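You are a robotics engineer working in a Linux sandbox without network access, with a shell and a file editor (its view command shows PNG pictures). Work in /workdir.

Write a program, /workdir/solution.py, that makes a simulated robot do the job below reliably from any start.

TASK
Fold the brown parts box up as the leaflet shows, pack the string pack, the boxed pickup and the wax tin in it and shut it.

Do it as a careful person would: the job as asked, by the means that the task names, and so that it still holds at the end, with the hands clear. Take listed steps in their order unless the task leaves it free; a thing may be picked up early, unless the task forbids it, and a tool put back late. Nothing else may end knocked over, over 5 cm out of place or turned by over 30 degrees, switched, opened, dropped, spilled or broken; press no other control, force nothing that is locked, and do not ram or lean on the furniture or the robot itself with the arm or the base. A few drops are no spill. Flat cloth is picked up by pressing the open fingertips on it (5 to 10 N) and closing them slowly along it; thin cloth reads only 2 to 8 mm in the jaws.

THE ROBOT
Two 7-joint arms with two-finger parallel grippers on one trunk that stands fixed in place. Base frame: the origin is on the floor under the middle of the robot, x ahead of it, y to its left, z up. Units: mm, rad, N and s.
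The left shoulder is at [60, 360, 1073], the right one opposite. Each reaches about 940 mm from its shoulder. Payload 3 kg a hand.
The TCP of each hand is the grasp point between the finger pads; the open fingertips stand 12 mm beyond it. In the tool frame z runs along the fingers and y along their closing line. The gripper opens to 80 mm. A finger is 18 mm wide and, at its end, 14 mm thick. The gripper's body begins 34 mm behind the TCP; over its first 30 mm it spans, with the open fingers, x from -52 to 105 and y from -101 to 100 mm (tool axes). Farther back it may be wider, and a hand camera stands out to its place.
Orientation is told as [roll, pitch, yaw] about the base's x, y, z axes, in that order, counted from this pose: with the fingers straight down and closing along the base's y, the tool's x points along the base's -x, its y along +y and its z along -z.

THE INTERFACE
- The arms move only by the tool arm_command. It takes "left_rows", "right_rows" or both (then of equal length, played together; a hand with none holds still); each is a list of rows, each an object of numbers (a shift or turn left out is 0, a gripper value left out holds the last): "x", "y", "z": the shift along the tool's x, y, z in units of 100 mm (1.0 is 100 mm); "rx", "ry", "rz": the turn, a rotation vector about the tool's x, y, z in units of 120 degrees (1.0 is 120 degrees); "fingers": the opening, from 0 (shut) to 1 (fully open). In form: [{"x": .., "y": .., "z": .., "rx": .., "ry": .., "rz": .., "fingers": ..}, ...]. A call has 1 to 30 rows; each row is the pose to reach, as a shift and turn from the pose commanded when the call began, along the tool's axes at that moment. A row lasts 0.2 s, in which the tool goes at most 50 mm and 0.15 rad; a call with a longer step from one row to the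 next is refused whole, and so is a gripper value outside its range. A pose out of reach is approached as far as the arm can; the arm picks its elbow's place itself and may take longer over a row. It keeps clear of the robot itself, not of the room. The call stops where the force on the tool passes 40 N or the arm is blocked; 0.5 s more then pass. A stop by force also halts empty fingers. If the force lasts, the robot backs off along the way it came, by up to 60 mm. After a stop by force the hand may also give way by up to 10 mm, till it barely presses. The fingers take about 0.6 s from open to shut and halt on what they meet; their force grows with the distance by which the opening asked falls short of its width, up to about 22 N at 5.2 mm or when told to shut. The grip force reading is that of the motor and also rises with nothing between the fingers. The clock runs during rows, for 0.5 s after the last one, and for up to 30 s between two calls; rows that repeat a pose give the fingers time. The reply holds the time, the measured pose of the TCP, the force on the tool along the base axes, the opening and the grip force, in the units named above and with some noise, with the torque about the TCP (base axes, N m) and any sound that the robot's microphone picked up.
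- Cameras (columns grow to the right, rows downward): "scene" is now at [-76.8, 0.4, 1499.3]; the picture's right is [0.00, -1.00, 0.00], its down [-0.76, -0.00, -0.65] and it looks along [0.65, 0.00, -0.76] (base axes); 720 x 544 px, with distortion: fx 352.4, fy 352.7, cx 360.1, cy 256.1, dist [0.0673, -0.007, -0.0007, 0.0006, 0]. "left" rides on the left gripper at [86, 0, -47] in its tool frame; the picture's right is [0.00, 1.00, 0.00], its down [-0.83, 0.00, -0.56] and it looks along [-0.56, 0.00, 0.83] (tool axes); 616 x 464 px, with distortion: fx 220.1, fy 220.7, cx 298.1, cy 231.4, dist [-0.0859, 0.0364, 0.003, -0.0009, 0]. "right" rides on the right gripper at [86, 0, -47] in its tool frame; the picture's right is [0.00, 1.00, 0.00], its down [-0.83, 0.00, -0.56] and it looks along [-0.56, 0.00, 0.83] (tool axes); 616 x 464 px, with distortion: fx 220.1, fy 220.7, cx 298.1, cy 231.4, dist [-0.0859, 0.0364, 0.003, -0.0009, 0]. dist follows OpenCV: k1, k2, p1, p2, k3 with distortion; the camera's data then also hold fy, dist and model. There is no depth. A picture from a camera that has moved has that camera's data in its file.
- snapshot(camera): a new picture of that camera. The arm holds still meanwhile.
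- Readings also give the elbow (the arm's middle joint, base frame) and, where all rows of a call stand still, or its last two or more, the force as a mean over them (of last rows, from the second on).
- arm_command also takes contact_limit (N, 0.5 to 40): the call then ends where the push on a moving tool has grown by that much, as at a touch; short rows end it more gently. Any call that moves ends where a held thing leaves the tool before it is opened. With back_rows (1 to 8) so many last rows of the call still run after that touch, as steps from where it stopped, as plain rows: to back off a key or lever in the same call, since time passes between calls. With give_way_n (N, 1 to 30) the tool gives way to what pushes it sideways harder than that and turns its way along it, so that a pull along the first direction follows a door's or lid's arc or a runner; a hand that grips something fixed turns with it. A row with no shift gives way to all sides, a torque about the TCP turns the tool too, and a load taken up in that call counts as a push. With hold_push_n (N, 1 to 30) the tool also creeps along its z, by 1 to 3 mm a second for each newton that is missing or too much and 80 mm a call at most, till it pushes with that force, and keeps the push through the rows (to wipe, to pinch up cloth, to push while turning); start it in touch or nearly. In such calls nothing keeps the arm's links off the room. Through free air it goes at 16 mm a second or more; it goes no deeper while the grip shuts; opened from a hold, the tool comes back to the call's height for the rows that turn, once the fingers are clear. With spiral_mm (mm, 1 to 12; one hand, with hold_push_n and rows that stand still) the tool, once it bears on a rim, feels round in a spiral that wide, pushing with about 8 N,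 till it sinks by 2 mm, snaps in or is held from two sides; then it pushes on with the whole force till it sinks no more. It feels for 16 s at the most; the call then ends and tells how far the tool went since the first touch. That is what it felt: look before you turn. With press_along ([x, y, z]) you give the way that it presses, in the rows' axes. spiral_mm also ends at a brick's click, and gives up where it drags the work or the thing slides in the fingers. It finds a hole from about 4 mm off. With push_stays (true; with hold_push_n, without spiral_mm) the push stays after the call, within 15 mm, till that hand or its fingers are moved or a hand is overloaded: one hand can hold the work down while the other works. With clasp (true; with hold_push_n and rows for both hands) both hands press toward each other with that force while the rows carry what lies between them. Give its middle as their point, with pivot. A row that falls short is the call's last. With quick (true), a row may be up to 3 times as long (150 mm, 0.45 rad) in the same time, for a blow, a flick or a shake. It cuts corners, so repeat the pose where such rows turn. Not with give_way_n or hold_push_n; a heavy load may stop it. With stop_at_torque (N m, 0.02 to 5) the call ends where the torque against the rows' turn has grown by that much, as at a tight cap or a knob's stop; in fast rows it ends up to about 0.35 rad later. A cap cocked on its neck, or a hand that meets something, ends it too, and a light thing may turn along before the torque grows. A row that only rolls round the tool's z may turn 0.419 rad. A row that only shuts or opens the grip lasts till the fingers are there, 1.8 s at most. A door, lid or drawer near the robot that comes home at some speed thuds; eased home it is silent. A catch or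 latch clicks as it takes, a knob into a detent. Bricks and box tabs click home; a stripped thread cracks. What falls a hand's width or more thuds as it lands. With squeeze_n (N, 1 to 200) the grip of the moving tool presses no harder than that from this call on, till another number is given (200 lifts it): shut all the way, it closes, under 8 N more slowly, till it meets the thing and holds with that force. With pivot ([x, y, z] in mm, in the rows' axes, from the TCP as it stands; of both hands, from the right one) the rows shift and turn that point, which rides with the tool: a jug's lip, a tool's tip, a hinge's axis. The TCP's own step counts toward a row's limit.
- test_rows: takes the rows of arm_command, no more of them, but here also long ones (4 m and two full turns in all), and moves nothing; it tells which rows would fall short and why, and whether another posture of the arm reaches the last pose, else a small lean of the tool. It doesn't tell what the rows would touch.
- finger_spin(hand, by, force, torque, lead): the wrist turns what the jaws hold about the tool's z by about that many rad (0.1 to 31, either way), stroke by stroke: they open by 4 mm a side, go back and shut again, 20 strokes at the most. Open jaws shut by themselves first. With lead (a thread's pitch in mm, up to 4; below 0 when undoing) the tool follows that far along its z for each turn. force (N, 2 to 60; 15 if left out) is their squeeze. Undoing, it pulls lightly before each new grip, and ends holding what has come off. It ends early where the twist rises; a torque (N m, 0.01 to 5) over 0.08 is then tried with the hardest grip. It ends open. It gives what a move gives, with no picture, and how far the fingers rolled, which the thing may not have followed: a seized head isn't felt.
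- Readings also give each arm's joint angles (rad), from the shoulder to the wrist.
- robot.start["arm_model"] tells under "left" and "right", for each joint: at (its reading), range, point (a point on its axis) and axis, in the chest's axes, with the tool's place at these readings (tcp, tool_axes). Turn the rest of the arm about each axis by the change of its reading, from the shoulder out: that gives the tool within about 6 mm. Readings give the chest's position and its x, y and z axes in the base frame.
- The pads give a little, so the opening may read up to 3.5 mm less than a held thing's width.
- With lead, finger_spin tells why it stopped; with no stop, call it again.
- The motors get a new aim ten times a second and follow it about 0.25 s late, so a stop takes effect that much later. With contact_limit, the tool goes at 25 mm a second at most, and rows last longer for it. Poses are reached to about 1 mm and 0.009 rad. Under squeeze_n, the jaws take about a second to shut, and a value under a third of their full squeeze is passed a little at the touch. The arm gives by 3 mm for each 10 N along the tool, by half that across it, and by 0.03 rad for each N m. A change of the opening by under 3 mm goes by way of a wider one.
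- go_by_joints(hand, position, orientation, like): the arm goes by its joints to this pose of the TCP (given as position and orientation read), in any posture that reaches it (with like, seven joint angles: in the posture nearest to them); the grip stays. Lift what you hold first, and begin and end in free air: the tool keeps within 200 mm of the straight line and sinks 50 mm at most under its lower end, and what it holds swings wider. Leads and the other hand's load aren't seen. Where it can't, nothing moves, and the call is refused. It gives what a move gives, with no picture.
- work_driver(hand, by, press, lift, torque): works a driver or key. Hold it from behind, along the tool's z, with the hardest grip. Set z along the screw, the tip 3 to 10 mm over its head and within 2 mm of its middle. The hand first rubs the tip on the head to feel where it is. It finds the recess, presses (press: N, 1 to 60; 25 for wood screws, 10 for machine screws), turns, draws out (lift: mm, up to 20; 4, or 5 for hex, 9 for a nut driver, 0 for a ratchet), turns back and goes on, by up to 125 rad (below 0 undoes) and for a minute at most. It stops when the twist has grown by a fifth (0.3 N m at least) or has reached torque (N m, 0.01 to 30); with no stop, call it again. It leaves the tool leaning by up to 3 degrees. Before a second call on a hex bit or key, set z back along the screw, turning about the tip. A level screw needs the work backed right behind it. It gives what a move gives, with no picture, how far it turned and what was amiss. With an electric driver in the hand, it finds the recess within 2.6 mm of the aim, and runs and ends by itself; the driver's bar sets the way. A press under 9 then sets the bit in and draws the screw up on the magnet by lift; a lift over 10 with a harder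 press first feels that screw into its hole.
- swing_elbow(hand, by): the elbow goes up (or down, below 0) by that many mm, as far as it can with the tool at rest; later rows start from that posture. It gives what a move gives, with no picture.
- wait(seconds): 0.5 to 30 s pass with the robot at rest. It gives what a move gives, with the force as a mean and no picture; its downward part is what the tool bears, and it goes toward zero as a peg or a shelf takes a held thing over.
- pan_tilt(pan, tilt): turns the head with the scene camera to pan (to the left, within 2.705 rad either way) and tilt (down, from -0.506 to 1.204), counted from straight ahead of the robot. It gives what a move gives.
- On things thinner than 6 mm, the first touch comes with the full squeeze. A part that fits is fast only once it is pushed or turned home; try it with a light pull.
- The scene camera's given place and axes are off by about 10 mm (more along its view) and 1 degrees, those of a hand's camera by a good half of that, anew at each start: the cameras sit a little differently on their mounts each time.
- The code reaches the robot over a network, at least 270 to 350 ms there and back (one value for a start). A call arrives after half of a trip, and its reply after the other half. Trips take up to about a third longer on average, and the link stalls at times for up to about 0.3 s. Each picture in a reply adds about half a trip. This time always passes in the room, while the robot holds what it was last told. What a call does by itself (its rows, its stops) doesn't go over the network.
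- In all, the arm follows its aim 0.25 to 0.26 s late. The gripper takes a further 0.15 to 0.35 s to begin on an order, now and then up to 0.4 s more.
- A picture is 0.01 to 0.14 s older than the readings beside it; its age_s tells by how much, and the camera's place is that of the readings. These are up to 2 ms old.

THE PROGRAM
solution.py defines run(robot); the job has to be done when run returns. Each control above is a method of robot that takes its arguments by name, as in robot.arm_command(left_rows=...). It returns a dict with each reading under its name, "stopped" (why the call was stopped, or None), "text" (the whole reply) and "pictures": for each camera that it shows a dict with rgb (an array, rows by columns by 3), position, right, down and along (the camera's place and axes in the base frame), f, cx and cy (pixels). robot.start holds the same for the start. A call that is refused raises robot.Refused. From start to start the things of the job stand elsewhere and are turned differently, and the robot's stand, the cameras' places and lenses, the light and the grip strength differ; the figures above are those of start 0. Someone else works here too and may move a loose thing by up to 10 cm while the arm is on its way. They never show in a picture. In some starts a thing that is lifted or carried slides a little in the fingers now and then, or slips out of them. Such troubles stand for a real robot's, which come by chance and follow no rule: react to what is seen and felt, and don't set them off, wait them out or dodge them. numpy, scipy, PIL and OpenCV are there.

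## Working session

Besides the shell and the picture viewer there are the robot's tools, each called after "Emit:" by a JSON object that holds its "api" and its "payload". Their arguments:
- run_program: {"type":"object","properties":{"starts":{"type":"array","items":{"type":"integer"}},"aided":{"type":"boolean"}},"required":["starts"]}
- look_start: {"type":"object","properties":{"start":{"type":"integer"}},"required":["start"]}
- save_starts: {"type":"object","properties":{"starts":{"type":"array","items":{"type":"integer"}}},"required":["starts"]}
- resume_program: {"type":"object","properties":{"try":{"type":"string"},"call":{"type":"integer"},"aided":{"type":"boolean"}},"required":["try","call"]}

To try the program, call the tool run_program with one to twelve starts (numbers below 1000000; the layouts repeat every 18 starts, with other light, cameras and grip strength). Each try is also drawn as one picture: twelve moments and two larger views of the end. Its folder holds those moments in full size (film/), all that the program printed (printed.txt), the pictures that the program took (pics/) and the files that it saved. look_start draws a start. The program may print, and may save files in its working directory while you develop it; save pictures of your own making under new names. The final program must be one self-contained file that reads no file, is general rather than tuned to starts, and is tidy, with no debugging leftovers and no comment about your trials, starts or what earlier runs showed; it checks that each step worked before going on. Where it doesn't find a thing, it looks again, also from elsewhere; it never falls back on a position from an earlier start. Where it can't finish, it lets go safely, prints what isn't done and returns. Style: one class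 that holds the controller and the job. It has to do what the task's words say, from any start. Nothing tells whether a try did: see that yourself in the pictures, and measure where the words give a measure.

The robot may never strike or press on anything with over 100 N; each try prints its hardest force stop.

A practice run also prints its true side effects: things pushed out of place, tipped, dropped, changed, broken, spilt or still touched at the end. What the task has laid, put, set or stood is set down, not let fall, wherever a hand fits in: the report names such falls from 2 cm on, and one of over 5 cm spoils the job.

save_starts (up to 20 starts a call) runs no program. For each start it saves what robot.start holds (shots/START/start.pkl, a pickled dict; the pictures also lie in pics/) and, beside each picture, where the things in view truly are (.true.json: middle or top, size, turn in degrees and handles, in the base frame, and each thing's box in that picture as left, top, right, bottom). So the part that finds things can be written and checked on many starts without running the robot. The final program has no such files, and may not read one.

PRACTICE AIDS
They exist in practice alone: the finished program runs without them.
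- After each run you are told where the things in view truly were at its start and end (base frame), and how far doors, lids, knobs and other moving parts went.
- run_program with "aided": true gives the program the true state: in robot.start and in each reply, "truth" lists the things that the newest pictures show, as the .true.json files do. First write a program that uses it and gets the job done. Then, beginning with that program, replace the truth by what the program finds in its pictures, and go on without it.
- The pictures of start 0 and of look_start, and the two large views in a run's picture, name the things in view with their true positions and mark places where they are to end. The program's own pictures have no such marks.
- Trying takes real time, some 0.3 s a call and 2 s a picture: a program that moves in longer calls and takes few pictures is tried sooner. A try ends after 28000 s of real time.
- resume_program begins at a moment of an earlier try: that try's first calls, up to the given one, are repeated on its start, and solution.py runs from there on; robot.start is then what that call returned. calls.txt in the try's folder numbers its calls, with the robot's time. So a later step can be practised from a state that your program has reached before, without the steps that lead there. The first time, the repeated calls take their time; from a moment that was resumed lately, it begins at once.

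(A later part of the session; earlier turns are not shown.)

View /tmp/m.png

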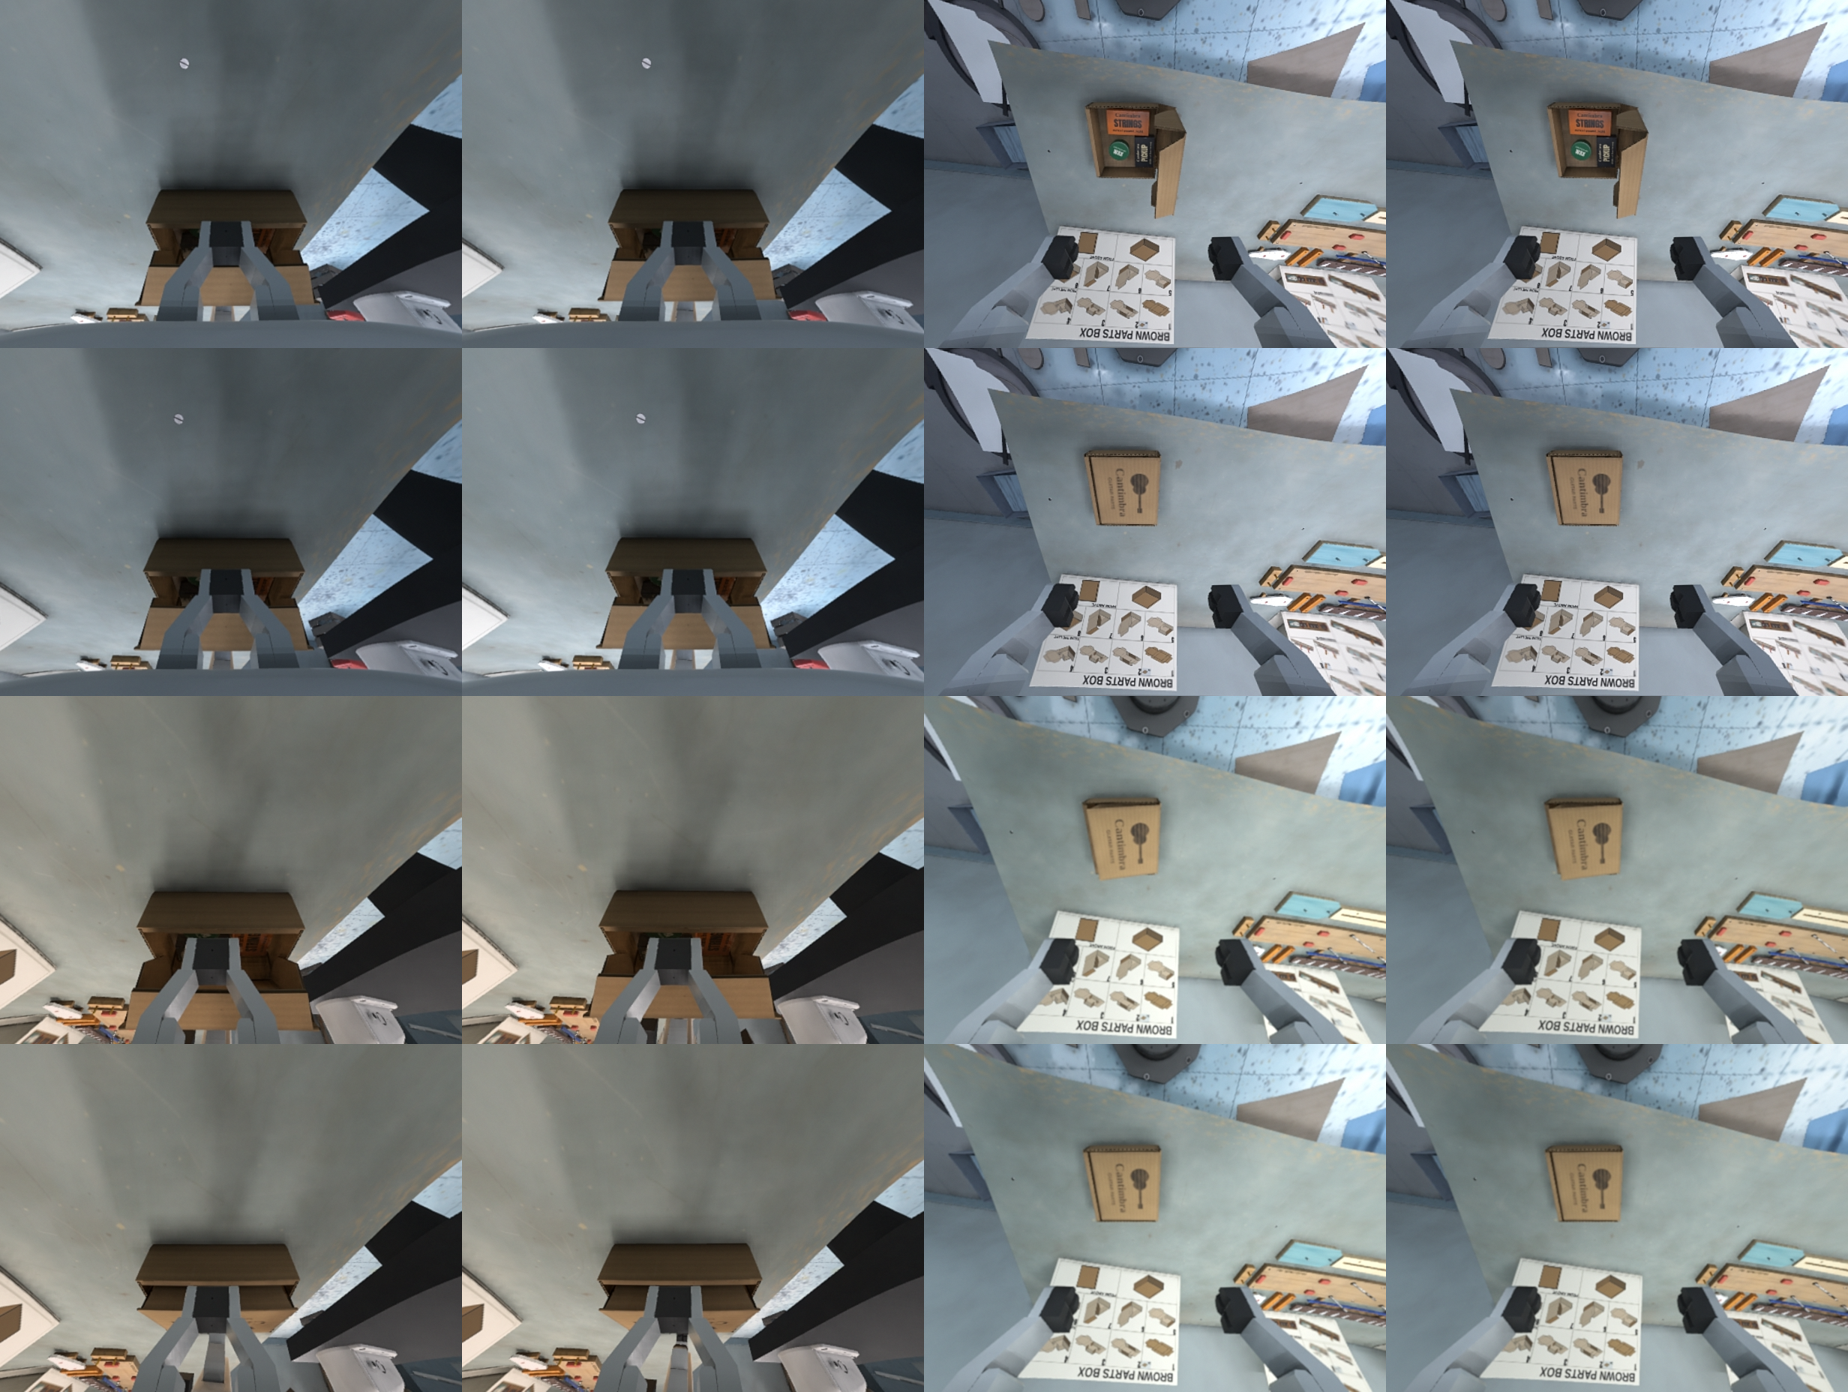

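View /workdir/runs/092_start6029/pics/633_left.png

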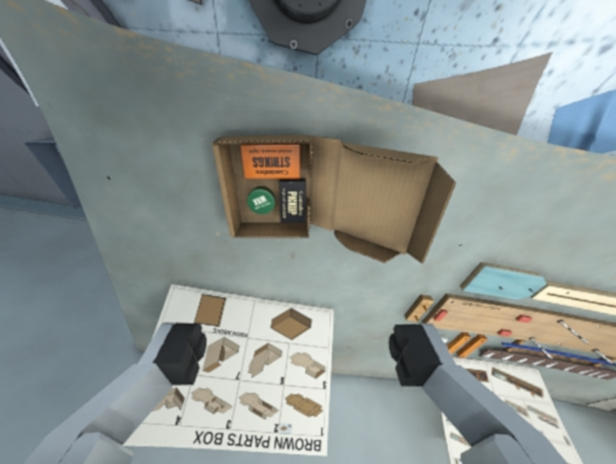

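Emit:
{"api": "run_program", "payload": {"starts": [7002,7003,7004,7005,7007,7010,7009,7011,7012,7013,7018,7019]}}

```text
start 7002: the program ran to its end; ended at 1301 s after 615 calls; force stops 0; side effects: none; picture: runs/093_start7002/film.png
truly, at the start (base frame, mm): brown parts box middle [541.0, -18.0, 741.0], turned -22.0 degrees; string pack middle [767.0, 162.0, 748.0], turned 90.0 degrees; brown parts box inside top [542.0, -16.0, 743.0], turned -22.0 degrees; boxed pickup middle [743.0, -154.0, 750.0], turned 36.0 degrees; wax tin middle [755.0, 12.0, 749.0], turned 170.0 degrees; brown parts box left lid wing middle [526.0, 195.0, 741.0], turned to 0.0 degrees (shut 90.0, open 0.0); brown parts box left back ear middle [480.0, 111.0, 741.0], turned to 0.0 degrees (shut 90.0, open 0.0); brown parts box lid middle [613.0, 155.0, 741.0], turned to -0.0 degrees (shut 90.0, open 0.0); brown parts box lid flap middle [646.0, 235.0, 741.0], turned to 0.0 degrees (shut 90.0, open 0.0); brown parts box back wall middle [578.0, 71.0, 741.0], turned to -0.0 degrees (shut 90.0, open 0.0); brown parts box left side middle [443.0, 23.0, 741.0], turned to -0.0 degrees (shut 90.0, open 0.0); brown parts box right front ear middle [602.0, -148.0, 741.0], turned to -0.0 degrees (shut 90.0, open 0.0); brown parts box inner wall middle [483.0, -158.0, 741.0], turned to 0.0 degrees (shut 90.0, open 0.0); brown parts box right lid wing middle [702.0, 122.0, 741.0], turned to 0.0 degrees (shut 90.0, open 0.0); brown parts box wall top middle [494.0, -132.0, 741.0], turned to -0.0 degrees (shut 90.0, open 0.0); brown parts box front wall middle [505.0, -107.0, 741.0], turned to -0.0 degrees (shut 90.0, open 0.0)
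truly, at the end (base frame, mm): brown parts box back wall middle [525.0, 91.0, 766.0], turned to 87.5 degrees (shut 90.0, open 0.0); brown parts box wall top middle [546.0, -49.0, 791.0], turned to 89.0 degrees (shut 90.0, open 0.0); brown parts box front wall middle [546.0, -52.0, 766.0], turned to 89.4 degrees (shut 90.0, open 0.0); pin block middle [768.0, 565.0, 749.0], turned -90.0 degrees; brown parts box inner wall middle [545.0, -45.0, 766.0], turned to 90.2 degrees (shut 90.0, open 0.0); brown parts box lid middle [534.0, 26.0, 790.0], turned to 93.2 degrees (shut 90.0, open 0.0); brown parts box lid flap middle [545.0, -40.0, 769.0], turned to 86.4 degrees (shut 90.0, open 0.0); brown parts box left lid wing middle [459.0, 12.0, 771.0], turned to 90.9 degrees (shut 90.0, open 0.0); brown parts box left side middle [455.0, 7.0, 766.0], turned to 89.3 degrees (shut 90.0, open 0.0); brown parts box right side middle [616.0, 32.0, 766.0], turned to 89.3 degrees (shut 90.0, open 0.0)
truly, parts that move: brown parts box left lid wing turns from 90 (shut) to 0 (open) degrees: 0 at the start, 0 to 164.8 on the way, 90.9 at the end; brown parts box left back ear turns from 90 (shut) to 0 (open) degrees: 0 at the start, -14.2 to 165.5 on the way, 89.4 at the end; brown parts box lid turns from 90 (shut) to 0 (open) degrees: -0 at the start, -0.8 to 93.2 on the way, 93.2 at the end; brown parts box lid flap turns from 90 (shut) to 0 (open) degrees: 0 at the start, 0 to 101.5 on the way, 86.4 at the end; brown parts box back wall turns from 90 (shut) to 0 (open) degrees: -0 at the start, -0.8 to 90.6 on the way, 87.5 at the end; brown parts box left side turns from 90 (shut) to 0 (open) degrees: -0 at the start, -0 to 141.6 on the way, 89.3 at the end; brown parts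 box right front ear turns from 90 (shut) to 0 (open) degrees: -0 at the start, -7.4 to 144.7 on the way, 89.6 at the end; brown parts box inner wall turns from 90 (shut) to 0 (open) degrees: 0 at the start, 0 to 124.5 on the way, 90.2 at the end
The box is folded, packed and shut.

start 7003: the program ran to its end; ended at 1391 s after 673 calls; force stops 0; side effects: none; picture: runs/093_start7003/film.png
truly, at the start (base frame, mm): brown parts box middle [636.0, 81.0, 741.0], turned 18.0 degrees; string pack middle [791.0, 226.0, 748.0], turned 87.0 degrees; brown parts box inside top [635.0, 83.0, 743.0], turned 18.0 degrees; boxed pickup middle [859.0, 36.0, 750.0], turned 156.0 degrees; wax tin middle [734.0, -168.0, 749.0], turned -171.0 degrees; brown parts box left lid wing middle [487.0, 234.0, 741.0], turned to 0.0 degrees (shut 90.0, open 0.0); brown parts box lid flap middle [553.0, 342.0, 741.0], turned to 0.0 degrees (shut 90.0, open 0.0); brown parts box lid middle [579.0, 260.0, 741.0], turned to -0.0 degrees (shut 90.0, open 0.0); brown parts box inner wall middle [681.0, -63.0, 741.0], turned to 0.0 degrees (shut 90.0, open 0.0); brown parts box left back ear middle [506.0, 140.0, 741.0], turned to 0.0 degrees (shut 90.0, open 0.0); brown parts box wall top middle [673.0, -37.0, 741.0], turned to -0.0 degrees (shut 90.0, open 0.0); brown parts box left front ear middle [564.0, -44.0, 741.0], turned to -0.0 degrees (shut 90.0, open 0.0); brown parts box front wall middle [665.0, -11.0, 741.0], turned to -0.0 degrees (shut 90.0, open 0.0); brown parts box back wall middle [606.0, 173.0, 741.0], turned to -0.0 degrees (shut 90.0, open 0.0); brown parts box right lid wing middle [669.0, 291.0, 741.0], turned to 0.0 degrees (shut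 90.0, open 0.0); brown parts box right front ear middle [766.0, 20.0, 741.0], turned to -0.0 degrees (shut 90.0, open 0.0)
truly, at the end (base frame, mm): brown parts box back wall middle [596.0, 94.0, 766.0], turned to 87.4 degrees (shut 90.0, open 0.0); brown parts box wall top middle [612.0, -46.0, 791.0], turned to 89.8 degrees (shut 90.0, open 0.0); brown parts box front wall middle [612.0, -50.0, 766.0], turned to 89.4 degrees (shut 90.0, open 0.0); brown parts box left lid wing middle [527.0, 18.0, 771.0], turned to 90.8 degrees (shut 90.0, open 0.0); brown parts box inner wall middle [611.0, -43.0, 766.0], turned to 89.4 degrees (shut 90.0, open 0.0); brown parts box lid middle [603.0, 29.0, 790.0], turned to 93.0 degrees (shut 90.0, open 0.0); brown parts box lid flap middle [611.0, -38.0, 769.0], turned to 86.6 degrees (shut 90.0, open 0.0); brown parts box left side middle [523.0, 13.0, 766.0], turned to 89.3 degrees (shut 90.0, open 0.0)
truly, parts that move: brown parts box left lid wing turns from 90 (shut) to 0 (open) degrees: 0 at the start, 0 to 165.3 on the way, 90.8 at the end; brown parts box lid flap turns from 90 (shut) to 0 (open) degrees: 0 at the start, 0 to 103.2 on the way, 86.6 at the end; brown parts box lid turns from 90 (shut) to 0 (open) degrees: -0 at the start, -0.6 to 93 on the way, 93 at the end; brown parts box inner wall turns from 90 (shut) to 0 (open) degrees: 0 at the start, 0 to 124 on the way, 89.4 at the end; brown parts box left back ear turns from 90 (shut) to 0 (open) degrees: 0 at the start, -10.9 to 167.7 on the way, 89.4 at the end; brown parts box wall top turns from 90 (shut) to 0 (open) degrees: -0 at the start, -0.2 to 91.3 on the way, 89.8 at the end; brown parts box left front ear turns from 90 (shut) to 0 (open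) degrees: -0 at the start, -10.9 to 142.6 on the way, 89.6 at the end; brown parts box front wall turns from 90 (shut) to 0 (open) degrees: -0 at the start, -0.2 to 91.6 on the way, 89.4 at the end
pack boxed pickup: the boxed pickup slipped out of the fingers
The box is folded, packed and shut.

start 7004: the program ran to its end; ended at 1276 s after 620 calls; force stops 0; side effects: none; picture: runs/093_start7004/film.png
truly, at the start (base frame, mm): brown parts box middle [503.0, -6.0, 741.0], turned 36.0 degrees; string pack middle [687.0, 217.0, 748.0], turned 100.0 degrees; brown parts box inside top [502.0, -4.0, 743.0], turned 36.0 degrees; boxed pickup middle [724.0, 98.0, 750.0], turned -169.0 degrees; wax tin middle [724.0, -10.0, 749.0], turned 163.0 degrees; brown parts box inner wall middle [592.0, -129.0, 741.0], turned to -0.0 degrees (shut 90.0, open 0.0); brown parts box wall top middle [576.0, -107.0, 741.0], turned to -0.0 degrees (shut 90.0, open 0.0); brown parts box right lid wing middle [470.0, 204.0, 741.0], turned to 0.0 degrees (shut 90.0, open 0.0); brown parts box left front ear middle [474.0, -147.0, 741.0], turned to -0.0 degrees (shut 90.0, open 0.0); brown parts box front wall middle [559.0, -84.0, 741.0], turned to -0.0 degrees (shut 90.0, open 0.0); brown parts box right back ear middle [534.0, 134.0, 741.0], turned to 0.0 degrees (shut 90.0, open 0.0); brown parts box right front ear middle [646.0, -23.0, 741.0], turned to -0.0 degrees (shut 90.0, open 0.0); brown parts box lid middle [394.0, 146.0, 741.0], turned to -0.0 degrees (shut 90.0, open 0.0); brown parts box lid flap middle [344.0, 216.0, 741.0], turned to 0.0 degrees (shut 90.0, open 0.0); brown parts box left side middle [417.0, -68.0, 741.0], turned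 to 0.0 degrees (shut 90.0, open 0.0); brown parts box back wall middle [447.0, 72.0, 741.0], turned to -0.0 degrees (shut 90.0, open 0.0)
truly, at the end (base frame, mm): brown parts box middle [512.0, 19.0, 741.0], turned 7.0 degrees; brown parts box back wall middle [502.0, 91.0, 766.0], turned to 87.4 degrees (shut 90.0, open 0.0); brown parts box wall top middle [520.0, -49.0, 791.0], turned to 89.9 degrees (shut 90.0, open 0.0); brown parts box front wall middle [520.0, -52.0, 766.0], turned to 89.4 degrees (shut 90.0, open 0.0); brown parts box inner wall middle [520.0, -45.0, 766.0], turned to 89.3 degrees (shut 90.0, open 0.0); brown parts box lid flap middle [519.0, -41.0, 771.0], turned to 87.1 degrees (shut 90.0, open 0.0); brown parts box lid middle [511.0, 26.0, 791.0], turned to 92.5 degrees (shut 90.0, open 0.0); pin block middle [768.0, 565.0, 749.0], turned -90.0 degrees; brown parts box left lid wing middle [435.0, 14.0, 772.0], turned to 90.4 degrees (shut 90.0, open 0.0); brown parts box left side middle [430.0, 9.0, 766.0], turned to 89.2 degrees (shut 90.0, open 0.0); brown parts box right side middle [593.0, 29.0, 766.0], turned to 89.2 degrees (shut 90.0, open 0.0)
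truly, parts that move: brown parts box inner wall turns from 90 (shut) to 0 (open) degrees: -0 at the start, -0 to 125.2 on the way, 89.3 at the end; brown parts box wall top turns from 90 (shut) to 0 (open) degrees: -0 at the start, -0.2 to 91.3 on the way, 89.9 at the end; brown parts box right lid wing turns from 90 (shut) to 0 (open) degrees: 0 at the start, 0 to 165.9 on the way, 91 at the end; brown parts box left front ear turns from 90 (shut) to 0 (open) degrees: -0 at the start, -9.5 to 143.1 on the way, 89.6 at the end; brown parts box front wall turns from 90 (shut) to 0 (open) degrees: -0 at the start, -0.2 to 90.9 on the way, 89.4 at the end; brown parts box right back ear turns from 90 (shut) to 0 (open) degrees: 0 at the start, -7.4 to 165.6 on the way, 89.4 at the end; brown parts box right front ear turns from 90 (shut) to 0 (open) degrees: -0 at the start, -7.4 to 142.8 on the way, 89.6 at the end; brown parts box lid turns from 90 (shut) to 0 (open) degrees: -0 at the start, -0.6 to 92.5 on the way, 92.5 at the end
The box is folded, packed and shut.

start 7005: the program ran to its end; ended at 1280 s after 613 calls; force stops 0; side effects: none; picture: runs/093_start7005/film.png
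truly, at the start (base frame, mm): brown parts box middle [488.0, -1.0, 741.0], turned -3.0 degrees; string pack middle [741.0, 135.0, 748.0], turned 98.0 degrees; brown parts box inside top [488.0, 1.0, 743.0], turned -3.0 degrees; boxed pickup middle [748.0, 2.0, 750.0], turned 65.0 degrees; wax tin middle [707.0, -123.0, 749.0], turned -172.0 degrees; brown parts box right lid wing middle [592.0, 185.0, 741.0], turned to 0.0 degrees (shut 90.0, open 0.0); brown parts box lid flap middle [500.0, 272.0, 741.0], turned to 0.0 degrees (shut 90.0, open 0.0); brown parts box lid middle [496.0, 186.0, 741.0], turned to -0.0 degrees (shut 90.0, open 0.0); brown parts box right back ear middle [598.0, 90.0, 741.0], turned to 0.0 degrees (shut 90.0, open 0.0); brown parts box back wall middle [492.0, 95.0, 741.0], turned to -0.0 degrees (shut 90.0, open 0.0); brown parts box left lid wing middle [401.0, 193.0, 741.0], turned to 0.0 degrees (shut 90.0, open 0.0); brown parts box inner wall middle [481.0, -153.0, 741.0], turned to 0.0 degrees (shut 90.0, open 0.0); brown parts box wall top middle [482.0, -125.0, 741.0], turned to -0.0 degrees (shut 90.0, open 0.0); brown parts box front wall middle [483.0, -97.0, 741.0], turned to -0.0 degrees (shut 90.0, open 0.0); brown parts box right front ear middle [589.0, -103.0, 741.0], turned to -0.0 degrees (shut 90.0, open 0.0); brown parts box left back ear middle [386.0, 99.0, 741.0], turned to 0.0 degrees (shut 90.0, open 0.0)
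truly, at the end (base frame, mm): brown parts box back wall middle [529.0, 93.0, 766.0], turned to 87.4 degrees (shut 90.0, open 0.0); pin block middle [768.0, 465.0, 749.0], turned -90.0 degrees; brown parts box wall top middle [547.0, -47.0, 791.0], turned to 89.7 degrees (shut 90.0, open 0.0); brown parts box front wall middle [547.0, -51.0, 766.0], turned to 89.4 degrees (shut 90.0, open 0.0); brown parts box inner wall middle [546.0, -44.0, 766.0], turned to 89.5 degrees (shut 90.0, open 0.0); brown parts box lid middle [537.0, 28.0, 790.0], turned to 93.0 degrees (shut 90.0, open 0.0); brown parts box left lid wing middle [462.0, 15.0, 771.0], turned to 91.4 degrees (shut 90.0, open 0.0); brown parts box left side middle [457.0, 10.0, 766.0], turned to 89.3 degrees (shut 90.0, open 0.0); brown parts box right side middle [619.0, 31.0, 766.0], turned to 89.3 degrees (shut 90.0, open 0.0)
truly, parts that move: brown parts box right lid wing turns from 90 (shut) to 0 (open) degrees: 0 at the start, 0 to 165.1 on the way, 90.6 at the end; brown parts box lid flap turns from 90 (shut) to 0 (open) degrees: 0 at the start, 0 to 102.2 on the way, 86.6 at the end; brown parts box lid turns from 90 (shut) to 0 (open) degrees: -0 at the start, -0.8 to 93 on the way, 93 at the end; brown parts box right back ear turns from 90 (shut) to 0 (open) degrees: 0 at the start, -9.8 to 165.1 on the way, 89.4 at the end; brown parts box back wall turns from 90 (shut) to 0 (open) degrees: -0 at the start, -0.8 to 90.5 on the way, 87.4 at the end; brown parts box left lid wing turns from 90 (shut) to 0 (open) degrees: 0 at the start, 0 to 167 on the way, 91.4 at the end; brown parts box inner wall turns from 90 (shut) to 0 (open) degrees: 0 at the start, 0 to 125 on the way, 89.5 at the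 end; brown parts box wall top turns from 90 (shut) to 0 (open) degrees: -0 at the start, -0.2 to 91.3 on the way, 89.7 at the end
The box is folded, packed and shut.

start 7007: the program ran to its end; ended at 1316 s after 624 calls; force stops 0; side effects: none; picture: runs/093_start7007/film.png
truly, at the start (base frame, mm): brown parts box middle [510.0, 81.0, 741.0], turned 21.0 degrees; string pack middle [689.0, 239.0, 748.0], turned 123.0 degrees; brown parts box inside top [509.0, 83.0, 743.0], turned 21.0 degrees; boxed pickup middle [717.0, 80.0, 750.0], turned -74.0 degrees; wax tin middle [605.0, -152.0, 749.0], turned -4.0 degrees; brown parts box right lid wing middle [532.0, 293.0, 741.0], turned to 0.0 degrees (shut 90.0, open 0.0); brown parts box lid flap middle [413.0, 337.0, 741.0], turned to 0.0 degrees (shut 90.0, open 0.0); brown parts box lid middle [444.0, 256.0, 741.0], turned to 0.0 degrees (shut 90.0, open 0.0); brown parts box inner wall middle [563.0, -61.0, 741.0], turned to 0.0 degrees (shut 90.0, open 0.0); brown parts box wall top middle [554.0, -35.0, 741.0], turned to -0.0 degrees (shut 90.0, open 0.0); brown parts box left front ear middle [445.0, -48.0, 741.0], turned to -0.0 degrees (shut 90.0, open 0.0); brown parts box right back ear middle [575.0, 208.0, 741.0], turned to 0.0 degrees (shut 90.0, open 0.0); brown parts box front wall middle [544.0, -9.0, 741.0], turned to -0.0 degrees (shut 90.0, open 0.0); brown parts box back wall middle [476.0, 171.0, 741.0], turned to -0.0 degrees (shut 90.0, open 0.0); brown parts box left lid wing middle [353.0, 225.0, 741.0], turned to 0.0 degrees (shut 90.0, open 0.0); brown parts box right front ear middle [643.0, 27.0, 741.0], turned to -0.0 degrees (shut 90.0, open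 0.0)
truly, at the end (base frame, mm): brown parts box back wall middle [489.0, 89.0, 766.0], turned to 87.6 degrees (shut 90.0, open 0.0); brown parts box wall top middle [505.0, -51.0, 791.0], turned to 89.6 degrees (shut 90.0, open 0.0); pin block middle [768.0, 515.0, 749.0], turned -90.0 degrees; brown parts box front wall middle [506.0, -55.0, 766.0], turned to 89.4 degrees (shut 90.0, open 0.0); brown parts box inner wall middle [505.0, -48.0, 766.0], turned to 89.6 degrees (shut 90.0, open 0.0); brown parts box lid middle [497.0, 24.0, 790.0], turned to 92.6 degrees (shut 90.0, open 0.0); brown parts box left lid wing middle [421.0, 12.0, 772.0], turned to 91.9 degrees (shut 90.0, open 0.0); brown parts box left side middle [416.0, 8.0, 766.0], turned to 89.2 degrees (shut 90.0, open 0.0); brown parts box right side middle [579.0, 26.0, 766.0], turned to 89.2 degrees (shut 90.0, open 0.0)
truly, parts that move: brown parts box right lid wing turns from 90 (shut) to 0 (open) degrees: 0 at the start, 0 to 165.4 on the way, 91.3 at the end; brown parts box lid flap turns from 90 (shut) to 0 (open) degrees: 0 at the start, 0 to 105.5 on the way, 87 at the end; brown parts box lid turns from 90 (shut) to 0 (open) degrees: 0 at the start, -0.6 to 92.6 on the way, 92.6 at the end; brown parts box inner wall turns from 90 (shut) to 0 (open) degrees: 0 at the start, 0 to 123.5 on the way, 89.6 at the end; brown parts box wall top turns from 90 (shut) to 0 (open) degrees: -0 at the start, -0.2 to 91.3 on the way, 89.6 at the end; brown parts box left front ear turns from 90 (shut) to 0 (open) degrees: -0 at the start, -11.2 to 143.5 on the way, 89.6 at the end; brown parts box right back ear turns from 90 (shut) to 0 (open) degrees: 0 at the start, -9 to 165.3 on the way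, 89.4 at the end; brown parts box front wall turns from 90 (shut) to 0 (open) degrees: -0 at the start, -0.2 to 91.9 on the way, 89.4 at the end
The box is folded, packed and shut.

start 7010: the program ran to its end; ended at 1294 s after 611 calls; force stops 1, the hardest at 40 N; side effects: none; picture: runs/093_start7010/film.png
truly, at the start (base frame, mm): brown parts box middle [594.0, -37.0, 741.0], turned 31.0 degrees; string pack middle [744.0, 372.0, 748.0], turned -164.0 degrees; brown parts box inside top [593.0, -36.0, 743.0], turned 31.0 degrees; boxed pickup middle [761.0, 181.0, 750.0], turned -155.0 degrees; wax tin middle [788.0, 8.0, 749.0], turned 168.0 degrees; brown parts box front wall middle [643.0, -120.0, 741.0], turned to -0.0 degrees (shut 90.0, open 0.0); brown parts box wall top middle [658.0, -144.0, 741.0], turned to -0.0 degrees (shut 90.0, open 0.0); brown parts box inner wall middle [672.0, -168.0, 741.0], turned to -0.0 degrees (shut 90.0, open 0.0); brown parts box left front ear middle [553.0, -175.0, 741.0], turned to -0.0 degrees (shut 90.0, open 0.0); brown parts box right front ear middle [735.0, -67.0, 741.0], turned to -0.0 degrees (shut 90.0, open 0.0); brown parts box left side middle [503.0, -91.0, 741.0], turned to -0.0 degrees (shut 90.0, open 0.0); brown parts box right side middle [686.0, 17.0, 741.0], turned to -0.0 degrees (shut 90.0, open 0.0); brown parts box back wall middle [545.0, 46.0, 741.0], turned to -0.0 degrees (shut 90.0, open 0.0); brown parts box left back ear middle [454.0, -9.0, 741.0], turned to 0.0 degrees (shut 90.0, open 0.0); brown parts box right back ear middle [637.0, 99.0, 741.0], turned to 0.0 degrees (shut 90.0, open 0.0); brown parts box right lid wing middle [579.0, 175.0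, 741.0], turned to 0.0 degrees (shut 90.0, open 0.0)
truly, at the end (base frame, mm): brown parts box back wall middle [554.0, 92.0, 766.0], turned to 87.4 degrees (shut 90.0, open 0.0); brown parts box wall top middle [569.0, -49.0, 791.0], turned to 90.1 degrees (shut 90.0, open 0.0); brown parts box front wall middle [569.0, -52.0, 766.0], turned to 89.4 degrees (shut 90.0, open 0.0); brown parts box inner wall middle [569.0, -45.0, 766.0], turned to 89.1 degrees (shut 90.0, open 0.0); brown parts box lid flap middle [568.0, -40.0, 770.0], turned to 86.9 degrees (shut 90.0, open 0.0); brown parts box lid middle [561.0, 27.0, 790.0], turned to 92.7 degrees (shut 90.0, open 0.0); brown parts box left lid wing middle [485.0, 15.0, 772.0], turned to 91.4 degrees (shut 90.0, open 0.0); brown parts box left side middle [480.0, 11.0, 766.0], turned to 89.2 degrees (shut 90.0, open 0.0)
truly, parts that move: brown parts box front wall turns from 90 (shut) to 0 (open) degrees: -0 at the start, -0.2 to 91.9 on the way, 89.4 at the end; brown parts box wall top turns from 90 (shut) to 0 (open) degrees: -0 at the start, -0.2 to 91.4 on the way, 90.1 at the end; brown parts box inner wall turns from 90 (shut) to 0 (open) degrees: -0 at the start, -0 to 124.2 on the way, 89.1 at the end; brown parts box left front ear turns from 90 (shut) to 0 (open) degrees: -0 at the start, -8.1 to 144.4 on the way, 89.6 at the end; brown parts box right front ear turns from 90 (shut) to 0 (open) degrees: -0 at the start, -9.4 to 142.6 on the way, 89.6 at the end; brown parts box left side turns from 90 (shut) to 0 (open) degrees: -0 at the start, -0 to 138.6 on the way, 89.2 at the end; brown parts box right side turns from 90 (shut) to 0 (open) degrees: -0 at the start, -0 to 139.3 on the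 way, 89.2 at the end; brown parts box back wall turns from 90 (shut) to 0 (open) degrees: -0 at the start, -1.1 to 90.5 on the way, 87.4 at the end
The box is folded, packed and shut.

start 7009: the program ran to its end; ended at 1292 s after 629 calls; force stops 0; side effects: none; picture: runs/093_start7009/film.png
truly, at the start (base frame, mm): brown parts box middle [432.0, 134.0, 741.0], turned 16.0 degrees; string pack middle [568.0, -157.0, 748.0], turned -14.0 degrees; brown parts box inside top [432.0, 136.0, 743.0], turned 16.0 degrees; boxed pickup middle [619.0, 281.0, 750.0], turned 109.0 degrees; wax tin middle [601.0, -40.0, 749.0], turned -105.0 degrees; brown parts box right lid wing middle [472.0, 344.0, 741.0], turned to 0.0 degrees (shut 90.0, open 0.0); brown parts box inner wall middle [474.0, -11.0, 741.0], turned to 0.0 degrees (shut 90.0, open 0.0); brown parts box right back ear middle [508.0, 255.0, 741.0], turned to 0.0 degrees (shut 90.0, open 0.0); brown parts box right front ear middle [561.0, 70.0, 741.0], turned to -0.0 degrees (shut 90.0, open 0.0); brown parts box wall top middle [466.0, 15.0, 741.0], turned to -0.0 degrees (shut 90.0, open 0.0); brown parts box lid middle [381.0, 314.0, 741.0], turned to 0.0 degrees (shut 90.0, open 0.0); brown parts box lid flap middle [357.0, 398.0, 741.0], turned to 0.0 degrees (shut 90.0, open 0.0); brown parts box front wall middle [459.0, 42.0, 741.0], turned to -0.0 degrees (shut 90.0, open 0.0); locating pin middle [696.0, 565.0, 762.0], turned 90.0 degrees; brown parts box back wall middle [406.0, 227.0, 741.0], turned to -0.0 degrees (shut 90.0, open 0.0); brown parts box right side middle [534.0, 163.0, 741.0], turned to -0.0 degrees (shut 90.0, open 0.0)
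truly, at the end (base frame, mm): brown parts box back wall middle [433.0, 87.0, 766.0], turned to 87.5 degrees (shut 90.0, open 0.0); pin block middle [718.0, 565.0, 749.0], turned -90.0 degrees; brown parts box wall top middle [442.0, -54.0, 791.0], turned to 89.7 degrees (shut 90.0, open 0.0); brown parts box front wall middle [442.0, -57.0, 766.0], turned to 89.4 degrees (shut 90.0, open 0.0); brown parts box inner wall middle [442.0, -50.0, 766.0], turned to 89.5 degrees (shut 90.0, open 0.0); brown parts box lid middle [437.0, 21.0, 790.0], turned to 93.2 degrees (shut 90.0, open 0.0); brown parts box right side middle [519.0, 19.0, 766.0], turned to 89.3 degrees (shut 90.0, open 0.0); brown parts box left lid wing middle [361.0, 14.0, 771.0], turned to 90.0 degrees (shut 90.0, open 0.0); brown parts box left side middle [356.0, 9.0, 766.0], turned to 89.3 degrees (shut 90.0, open 0.0)
truly, parts that move: brown parts box right lid wing turns from 90 (shut) to 0 (open) degrees: 0 at the start, 0 to 165.6 on the way, 91 at the end; brown parts box inner wall turns from 90 (shut) to 0 (open) degrees: 0 at the start, 0 to 122.6 on the way, 89.5 at the end; brown parts box right back ear turns from 90 (shut) to 0 (open) degrees: 0 at the start, -11.1 to 165.5 on the way, 89.4 at the end; brown parts box right front ear turns from 90 (shut) to 0 (open) degrees: -0 at the start, -11.2 to 143.7 on the way, 89.6 at the end; brown parts box wall top turns from 90 (shut) to 0 (open) degrees: -0 at the start, -0.2 to 91.4 on the way, 89.7 at the end; brown parts box lid turns from 90 (shut) to 0 (open) degrees: 0 at the start, -0.8 to 93.2 on the way, 93.2 at the end; brown parts box lid flap turns from 90 (shut) to 0 (open) degrees: 0 at the start, 0 to 102.1 on the way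, 86.4 at the end; brown parts box front wall turns from 90 (shut) to 0 (open) degrees: -0 at the start, -0.2 to 90.6 on the way, 89.4 at the end
The box is folded, packed and shut.

start 7011: the program ran to its end; ended at 1378 s after 643 calls; force stops 0; side effects: none; picture: runs/093_start7011/film.png
truly, at the start (base frame, mm): brown parts box middle [648.0, -4.0, 741.0], turned -6.0 degrees; string pack middle [860.0, 61.0, 748.0], turned -9.0 degrees; brown parts box inside top [648.0, -3.0, 743.0], turned -6.0 degrees; boxed pickup middle [864.0, -64.0, 750.0], turned -66.0 degrees; wax tin middle [747.0, -253.0, 749.0], turned -30.0 degrees; brown parts box left lid wing middle [574.0, 195.0, 741.0], turned to 0.0 degrees (shut 90.0, open 0.0); brown parts box left back ear middle [553.0, 103.0, 741.0], turned to 0.0 degrees (shut 90.0, open 0.0); brown parts box lid middle [669.0, 182.0, 741.0], turned to -0.0 degrees (shut 90.0, open 0.0); brown parts box lid flap middle [679.0, 268.0, 741.0], turned to 0.0 degrees (shut 90.0, open 0.0); brown parts box inner wall middle [631.0, -155.0, 741.0], turned to 0.0 degrees (shut 90.0, open 0.0); brown parts box back wall middle [659.0, 91.0, 741.0], turned to -0.0 degrees (shut 90.0, open 0.0); brown parts box wall top middle [634.0, -128.0, 741.0], turned to -0.0 degrees (shut 90.0, open 0.0); brown parts box left front ear middle [532.0, -89.0, 741.0], turned to -0.0 degrees (shut 90.0, open 0.0); brown parts box left side middle [542.0, 8.0, 741.0], turned to -0.0 degrees (shut 90.0, open 0.0); brown parts box front wall middle [637.0, -100.0, 741.0], turned to -0.0 degrees (shut 90.0, open 0.0); brown parts box right lid wing middle [764.0, 174.0, 741.0], turned to 0.0 degrees (shut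 90.0, open 0.0)
truly, at the end (base frame, mm): brown parts box back wall middle [603.0, 90.0, 766.0], turned to 87.4 degrees (shut 90.0, open 0.0); brown parts box wall top middle [617.0, -50.0, 791.0], turned to 89.8 degrees (shut 90.0, open 0.0); brown parts box front wall middle [617.0, -53.0, 766.0], turned to 89.4 degrees (shut 90.0, open 0.0); brown parts box inner wall middle [616.0, -46.0, 766.0], turned to 89.4 degrees (shut 90.0, open 0.0); brown parts box left lid wing middle [533.0, 15.0, 772.0], turned to 90.3 degrees (shut 90.0, open 0.0); brown parts box lid middle [609.0, 25.0, 791.0], turned to 92.5 degrees (shut 90.0, open 0.0); brown parts box left side middle [529.0, 10.0, 766.0], turned to 89.2 degrees (shut 90.0, open 0.0)
truly, parts that move: brown parts box left lid wing turns from 90 (shut) to 0 (open) degrees: 0 at the start, 0 to 164.2 on the way, 90.3 at the end; brown parts box left back ear turns from 90 (shut) to 0 (open) degrees: 0 at the start, -11.5 to 169.5 on the way, 89.4 at the end; brown parts box lid turns from 90 (shut) to 0 (open) degrees: -0 at the start, -0.8 to 92.5 on the way, 92.5 at the end; brown parts box lid flap turns from 90 (shut) to 0 (open) degrees: 0 at the start, 0 to 103.4 on the way, 87.1 at the end; brown parts box inner wall turns from 90 (shut) to 0 (open) degrees: 0 at the start, 0 to 125.9 on the way, 89.4 at the end; brown parts box back wall turns from 90 (shut) to 0 (open) degrees: -0 at the start, -0.8 to 90.6 on the way, 87.4 at the end; brown parts box wall top turns from 90 (shut) to 0 (open) degrees: -0 at the start, -0.2 to 91.3 on the way, 89.8 at the end; brown parts box left front ear turns from 90 (shut) to 0 (open) degrees: -0 at the start, -11.5 to 143.7 on the way, 89.6 at the end
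The box is folded, packed and shut.

start 7012: the program ran to its end; ended at 1341 s after 636 calls; force stops 0; side effects: none; picture: runs/093_start7012/film.png
truly, at the start (base frame, mm): brown parts box middle [612.0, -101.0, 741.0], turned -13.0 degrees; string pack middle [829.0, 139.0, 748.0], turned 106.0 degrees; brown parts box inside top [612.0, -99.0, 743.0], turned -13.0 degrees; boxed pickup middle [834.0, 7.0, 750.0], turned 26.0 degrees; wax tin middle [800.0, -181.0, 749.0], turned 155.0 degrees; brown parts box lid flap middle [671.0, 166.0, 741.0], turned to 0.0 degrees (shut 90.0, open 0.0); brown parts box left lid wing middle [560.0, 106.0, 741.0], turned to 0.0 degrees (shut 90.0, open 0.0); brown parts box lid middle [652.0, 82.0, 741.0], turned to 0.0 degrees (shut 90.0, open 0.0); brown parts box inner wall middle [578.0, -249.0, 741.0], turned to 0.0 degrees (shut 90.0, open 0.0); brown parts box wall top middle [584.0, -222.0, 741.0], turned to -0.0 degrees (shut 90.0, open 0.0); brown parts box right lid wing middle [746.0, 64.0, 741.0], turned to 0.0 degrees (shut 90.0, open 0.0); brown parts box front wall middle [591.0, -195.0, 741.0], turned to -0.0 degrees (shut 90.0, open 0.0); brown parts box right front ear middle [694.0, -219.0, 741.0], turned to -0.0 degrees (shut 90.0, open 0.0); brown parts box back wall middle [633.0, -7.0, 741.0], turned to -0.0 degrees (shut 90.0, open 0.0); brown parts box left front ear middle [487.0, -173.0, 741.0], turned to -0.0 degrees (shut 90.0, open 0.0); brown parts box left back ear middle [529.0, 16.0, 741.0], turned to 0.0 degrees (shut 90.0, open 0.0)
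truly, at the end (base frame, mm): brown parts box back wall middle [615.0, 89.0, 766.0], turned to 87.4 degrees (shut 90.0, open 0.0); brown parts box wall top middle [630.0, -52.0, 791.0], turned to 89.4 degrees (shut 90.0, open 0.0); brown parts box front wall middle [630.0, -55.0, 766.0], turned to 89.4 degrees (shut 90.0, open 0.0); brown parts box inner wall middle [630.0, -48.0, 766.0], turned to 89.8 degrees (shut 90.0, open 0.0); brown parts box lid flap middle [629.0, -44.0, 771.0], turned to 87.2 degrees (shut 90.0, open 0.0); brown parts box left lid wing middle [546.0, 12.0, 772.0], turned to 90.7 degrees (shut 90.0, open 0.0); brown parts box left side middle [541.0, 7.0, 766.0], turned to 89.2 degrees (shut 90.0, open 0.0); brown parts box lid middle [622.0, 23.0, 791.0], turned to 92.4 degrees (shut 90.0, open 0.0)
truly, parts that move: brown parts box lid flap turns from 90 (shut) to 0 (open) degrees: 0 at the start, 0 to 100.1 on the way, 87.2 at the end; brown parts box left lid wing turns from 90 (shut) to 0 (open) degrees: 0 at the start, 0 to 165.1 on the way, 90.7 at the end; brown parts box lid turns from 90 (shut) to 0 (open) degrees: 0 at the start, -0.8 to 92.4 on the way, 92.4 at the end; brown parts box inner wall turns from 90 (shut) to 0 (open) degrees: 0 at the start, 0 to 124.1 on the way, 89.8 at the end; brown parts box wall top turns from 90 (shut) to 0 (open) degrees: -0 at the start, -0.2 to 91.3 on the way, 89.4 at the end; brown parts box right lid wing turns from 90 (shut) to 0 (open) degrees: 0 at the start, 0 to 164.6 on the way, 90.7 at the end; brown parts box front wall turns from 90 (shut) to 0 (open) degrees: -0 at the start, -0.2 to 92.2 on the way, 89.4 at the end; brown parts box right front ear turns from 90 (shut) to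 0 (open) degrees: -0 at the start, -8.1 to 143.7 on the way, 89.6 at the end
The box is folded, packed and shut.

start 7013: the program ran to its end; ended at 1397 s after 662 calls; force stops 1, the hardest at 40 N; side effects: none; picture: runs/093_start7013/film.png
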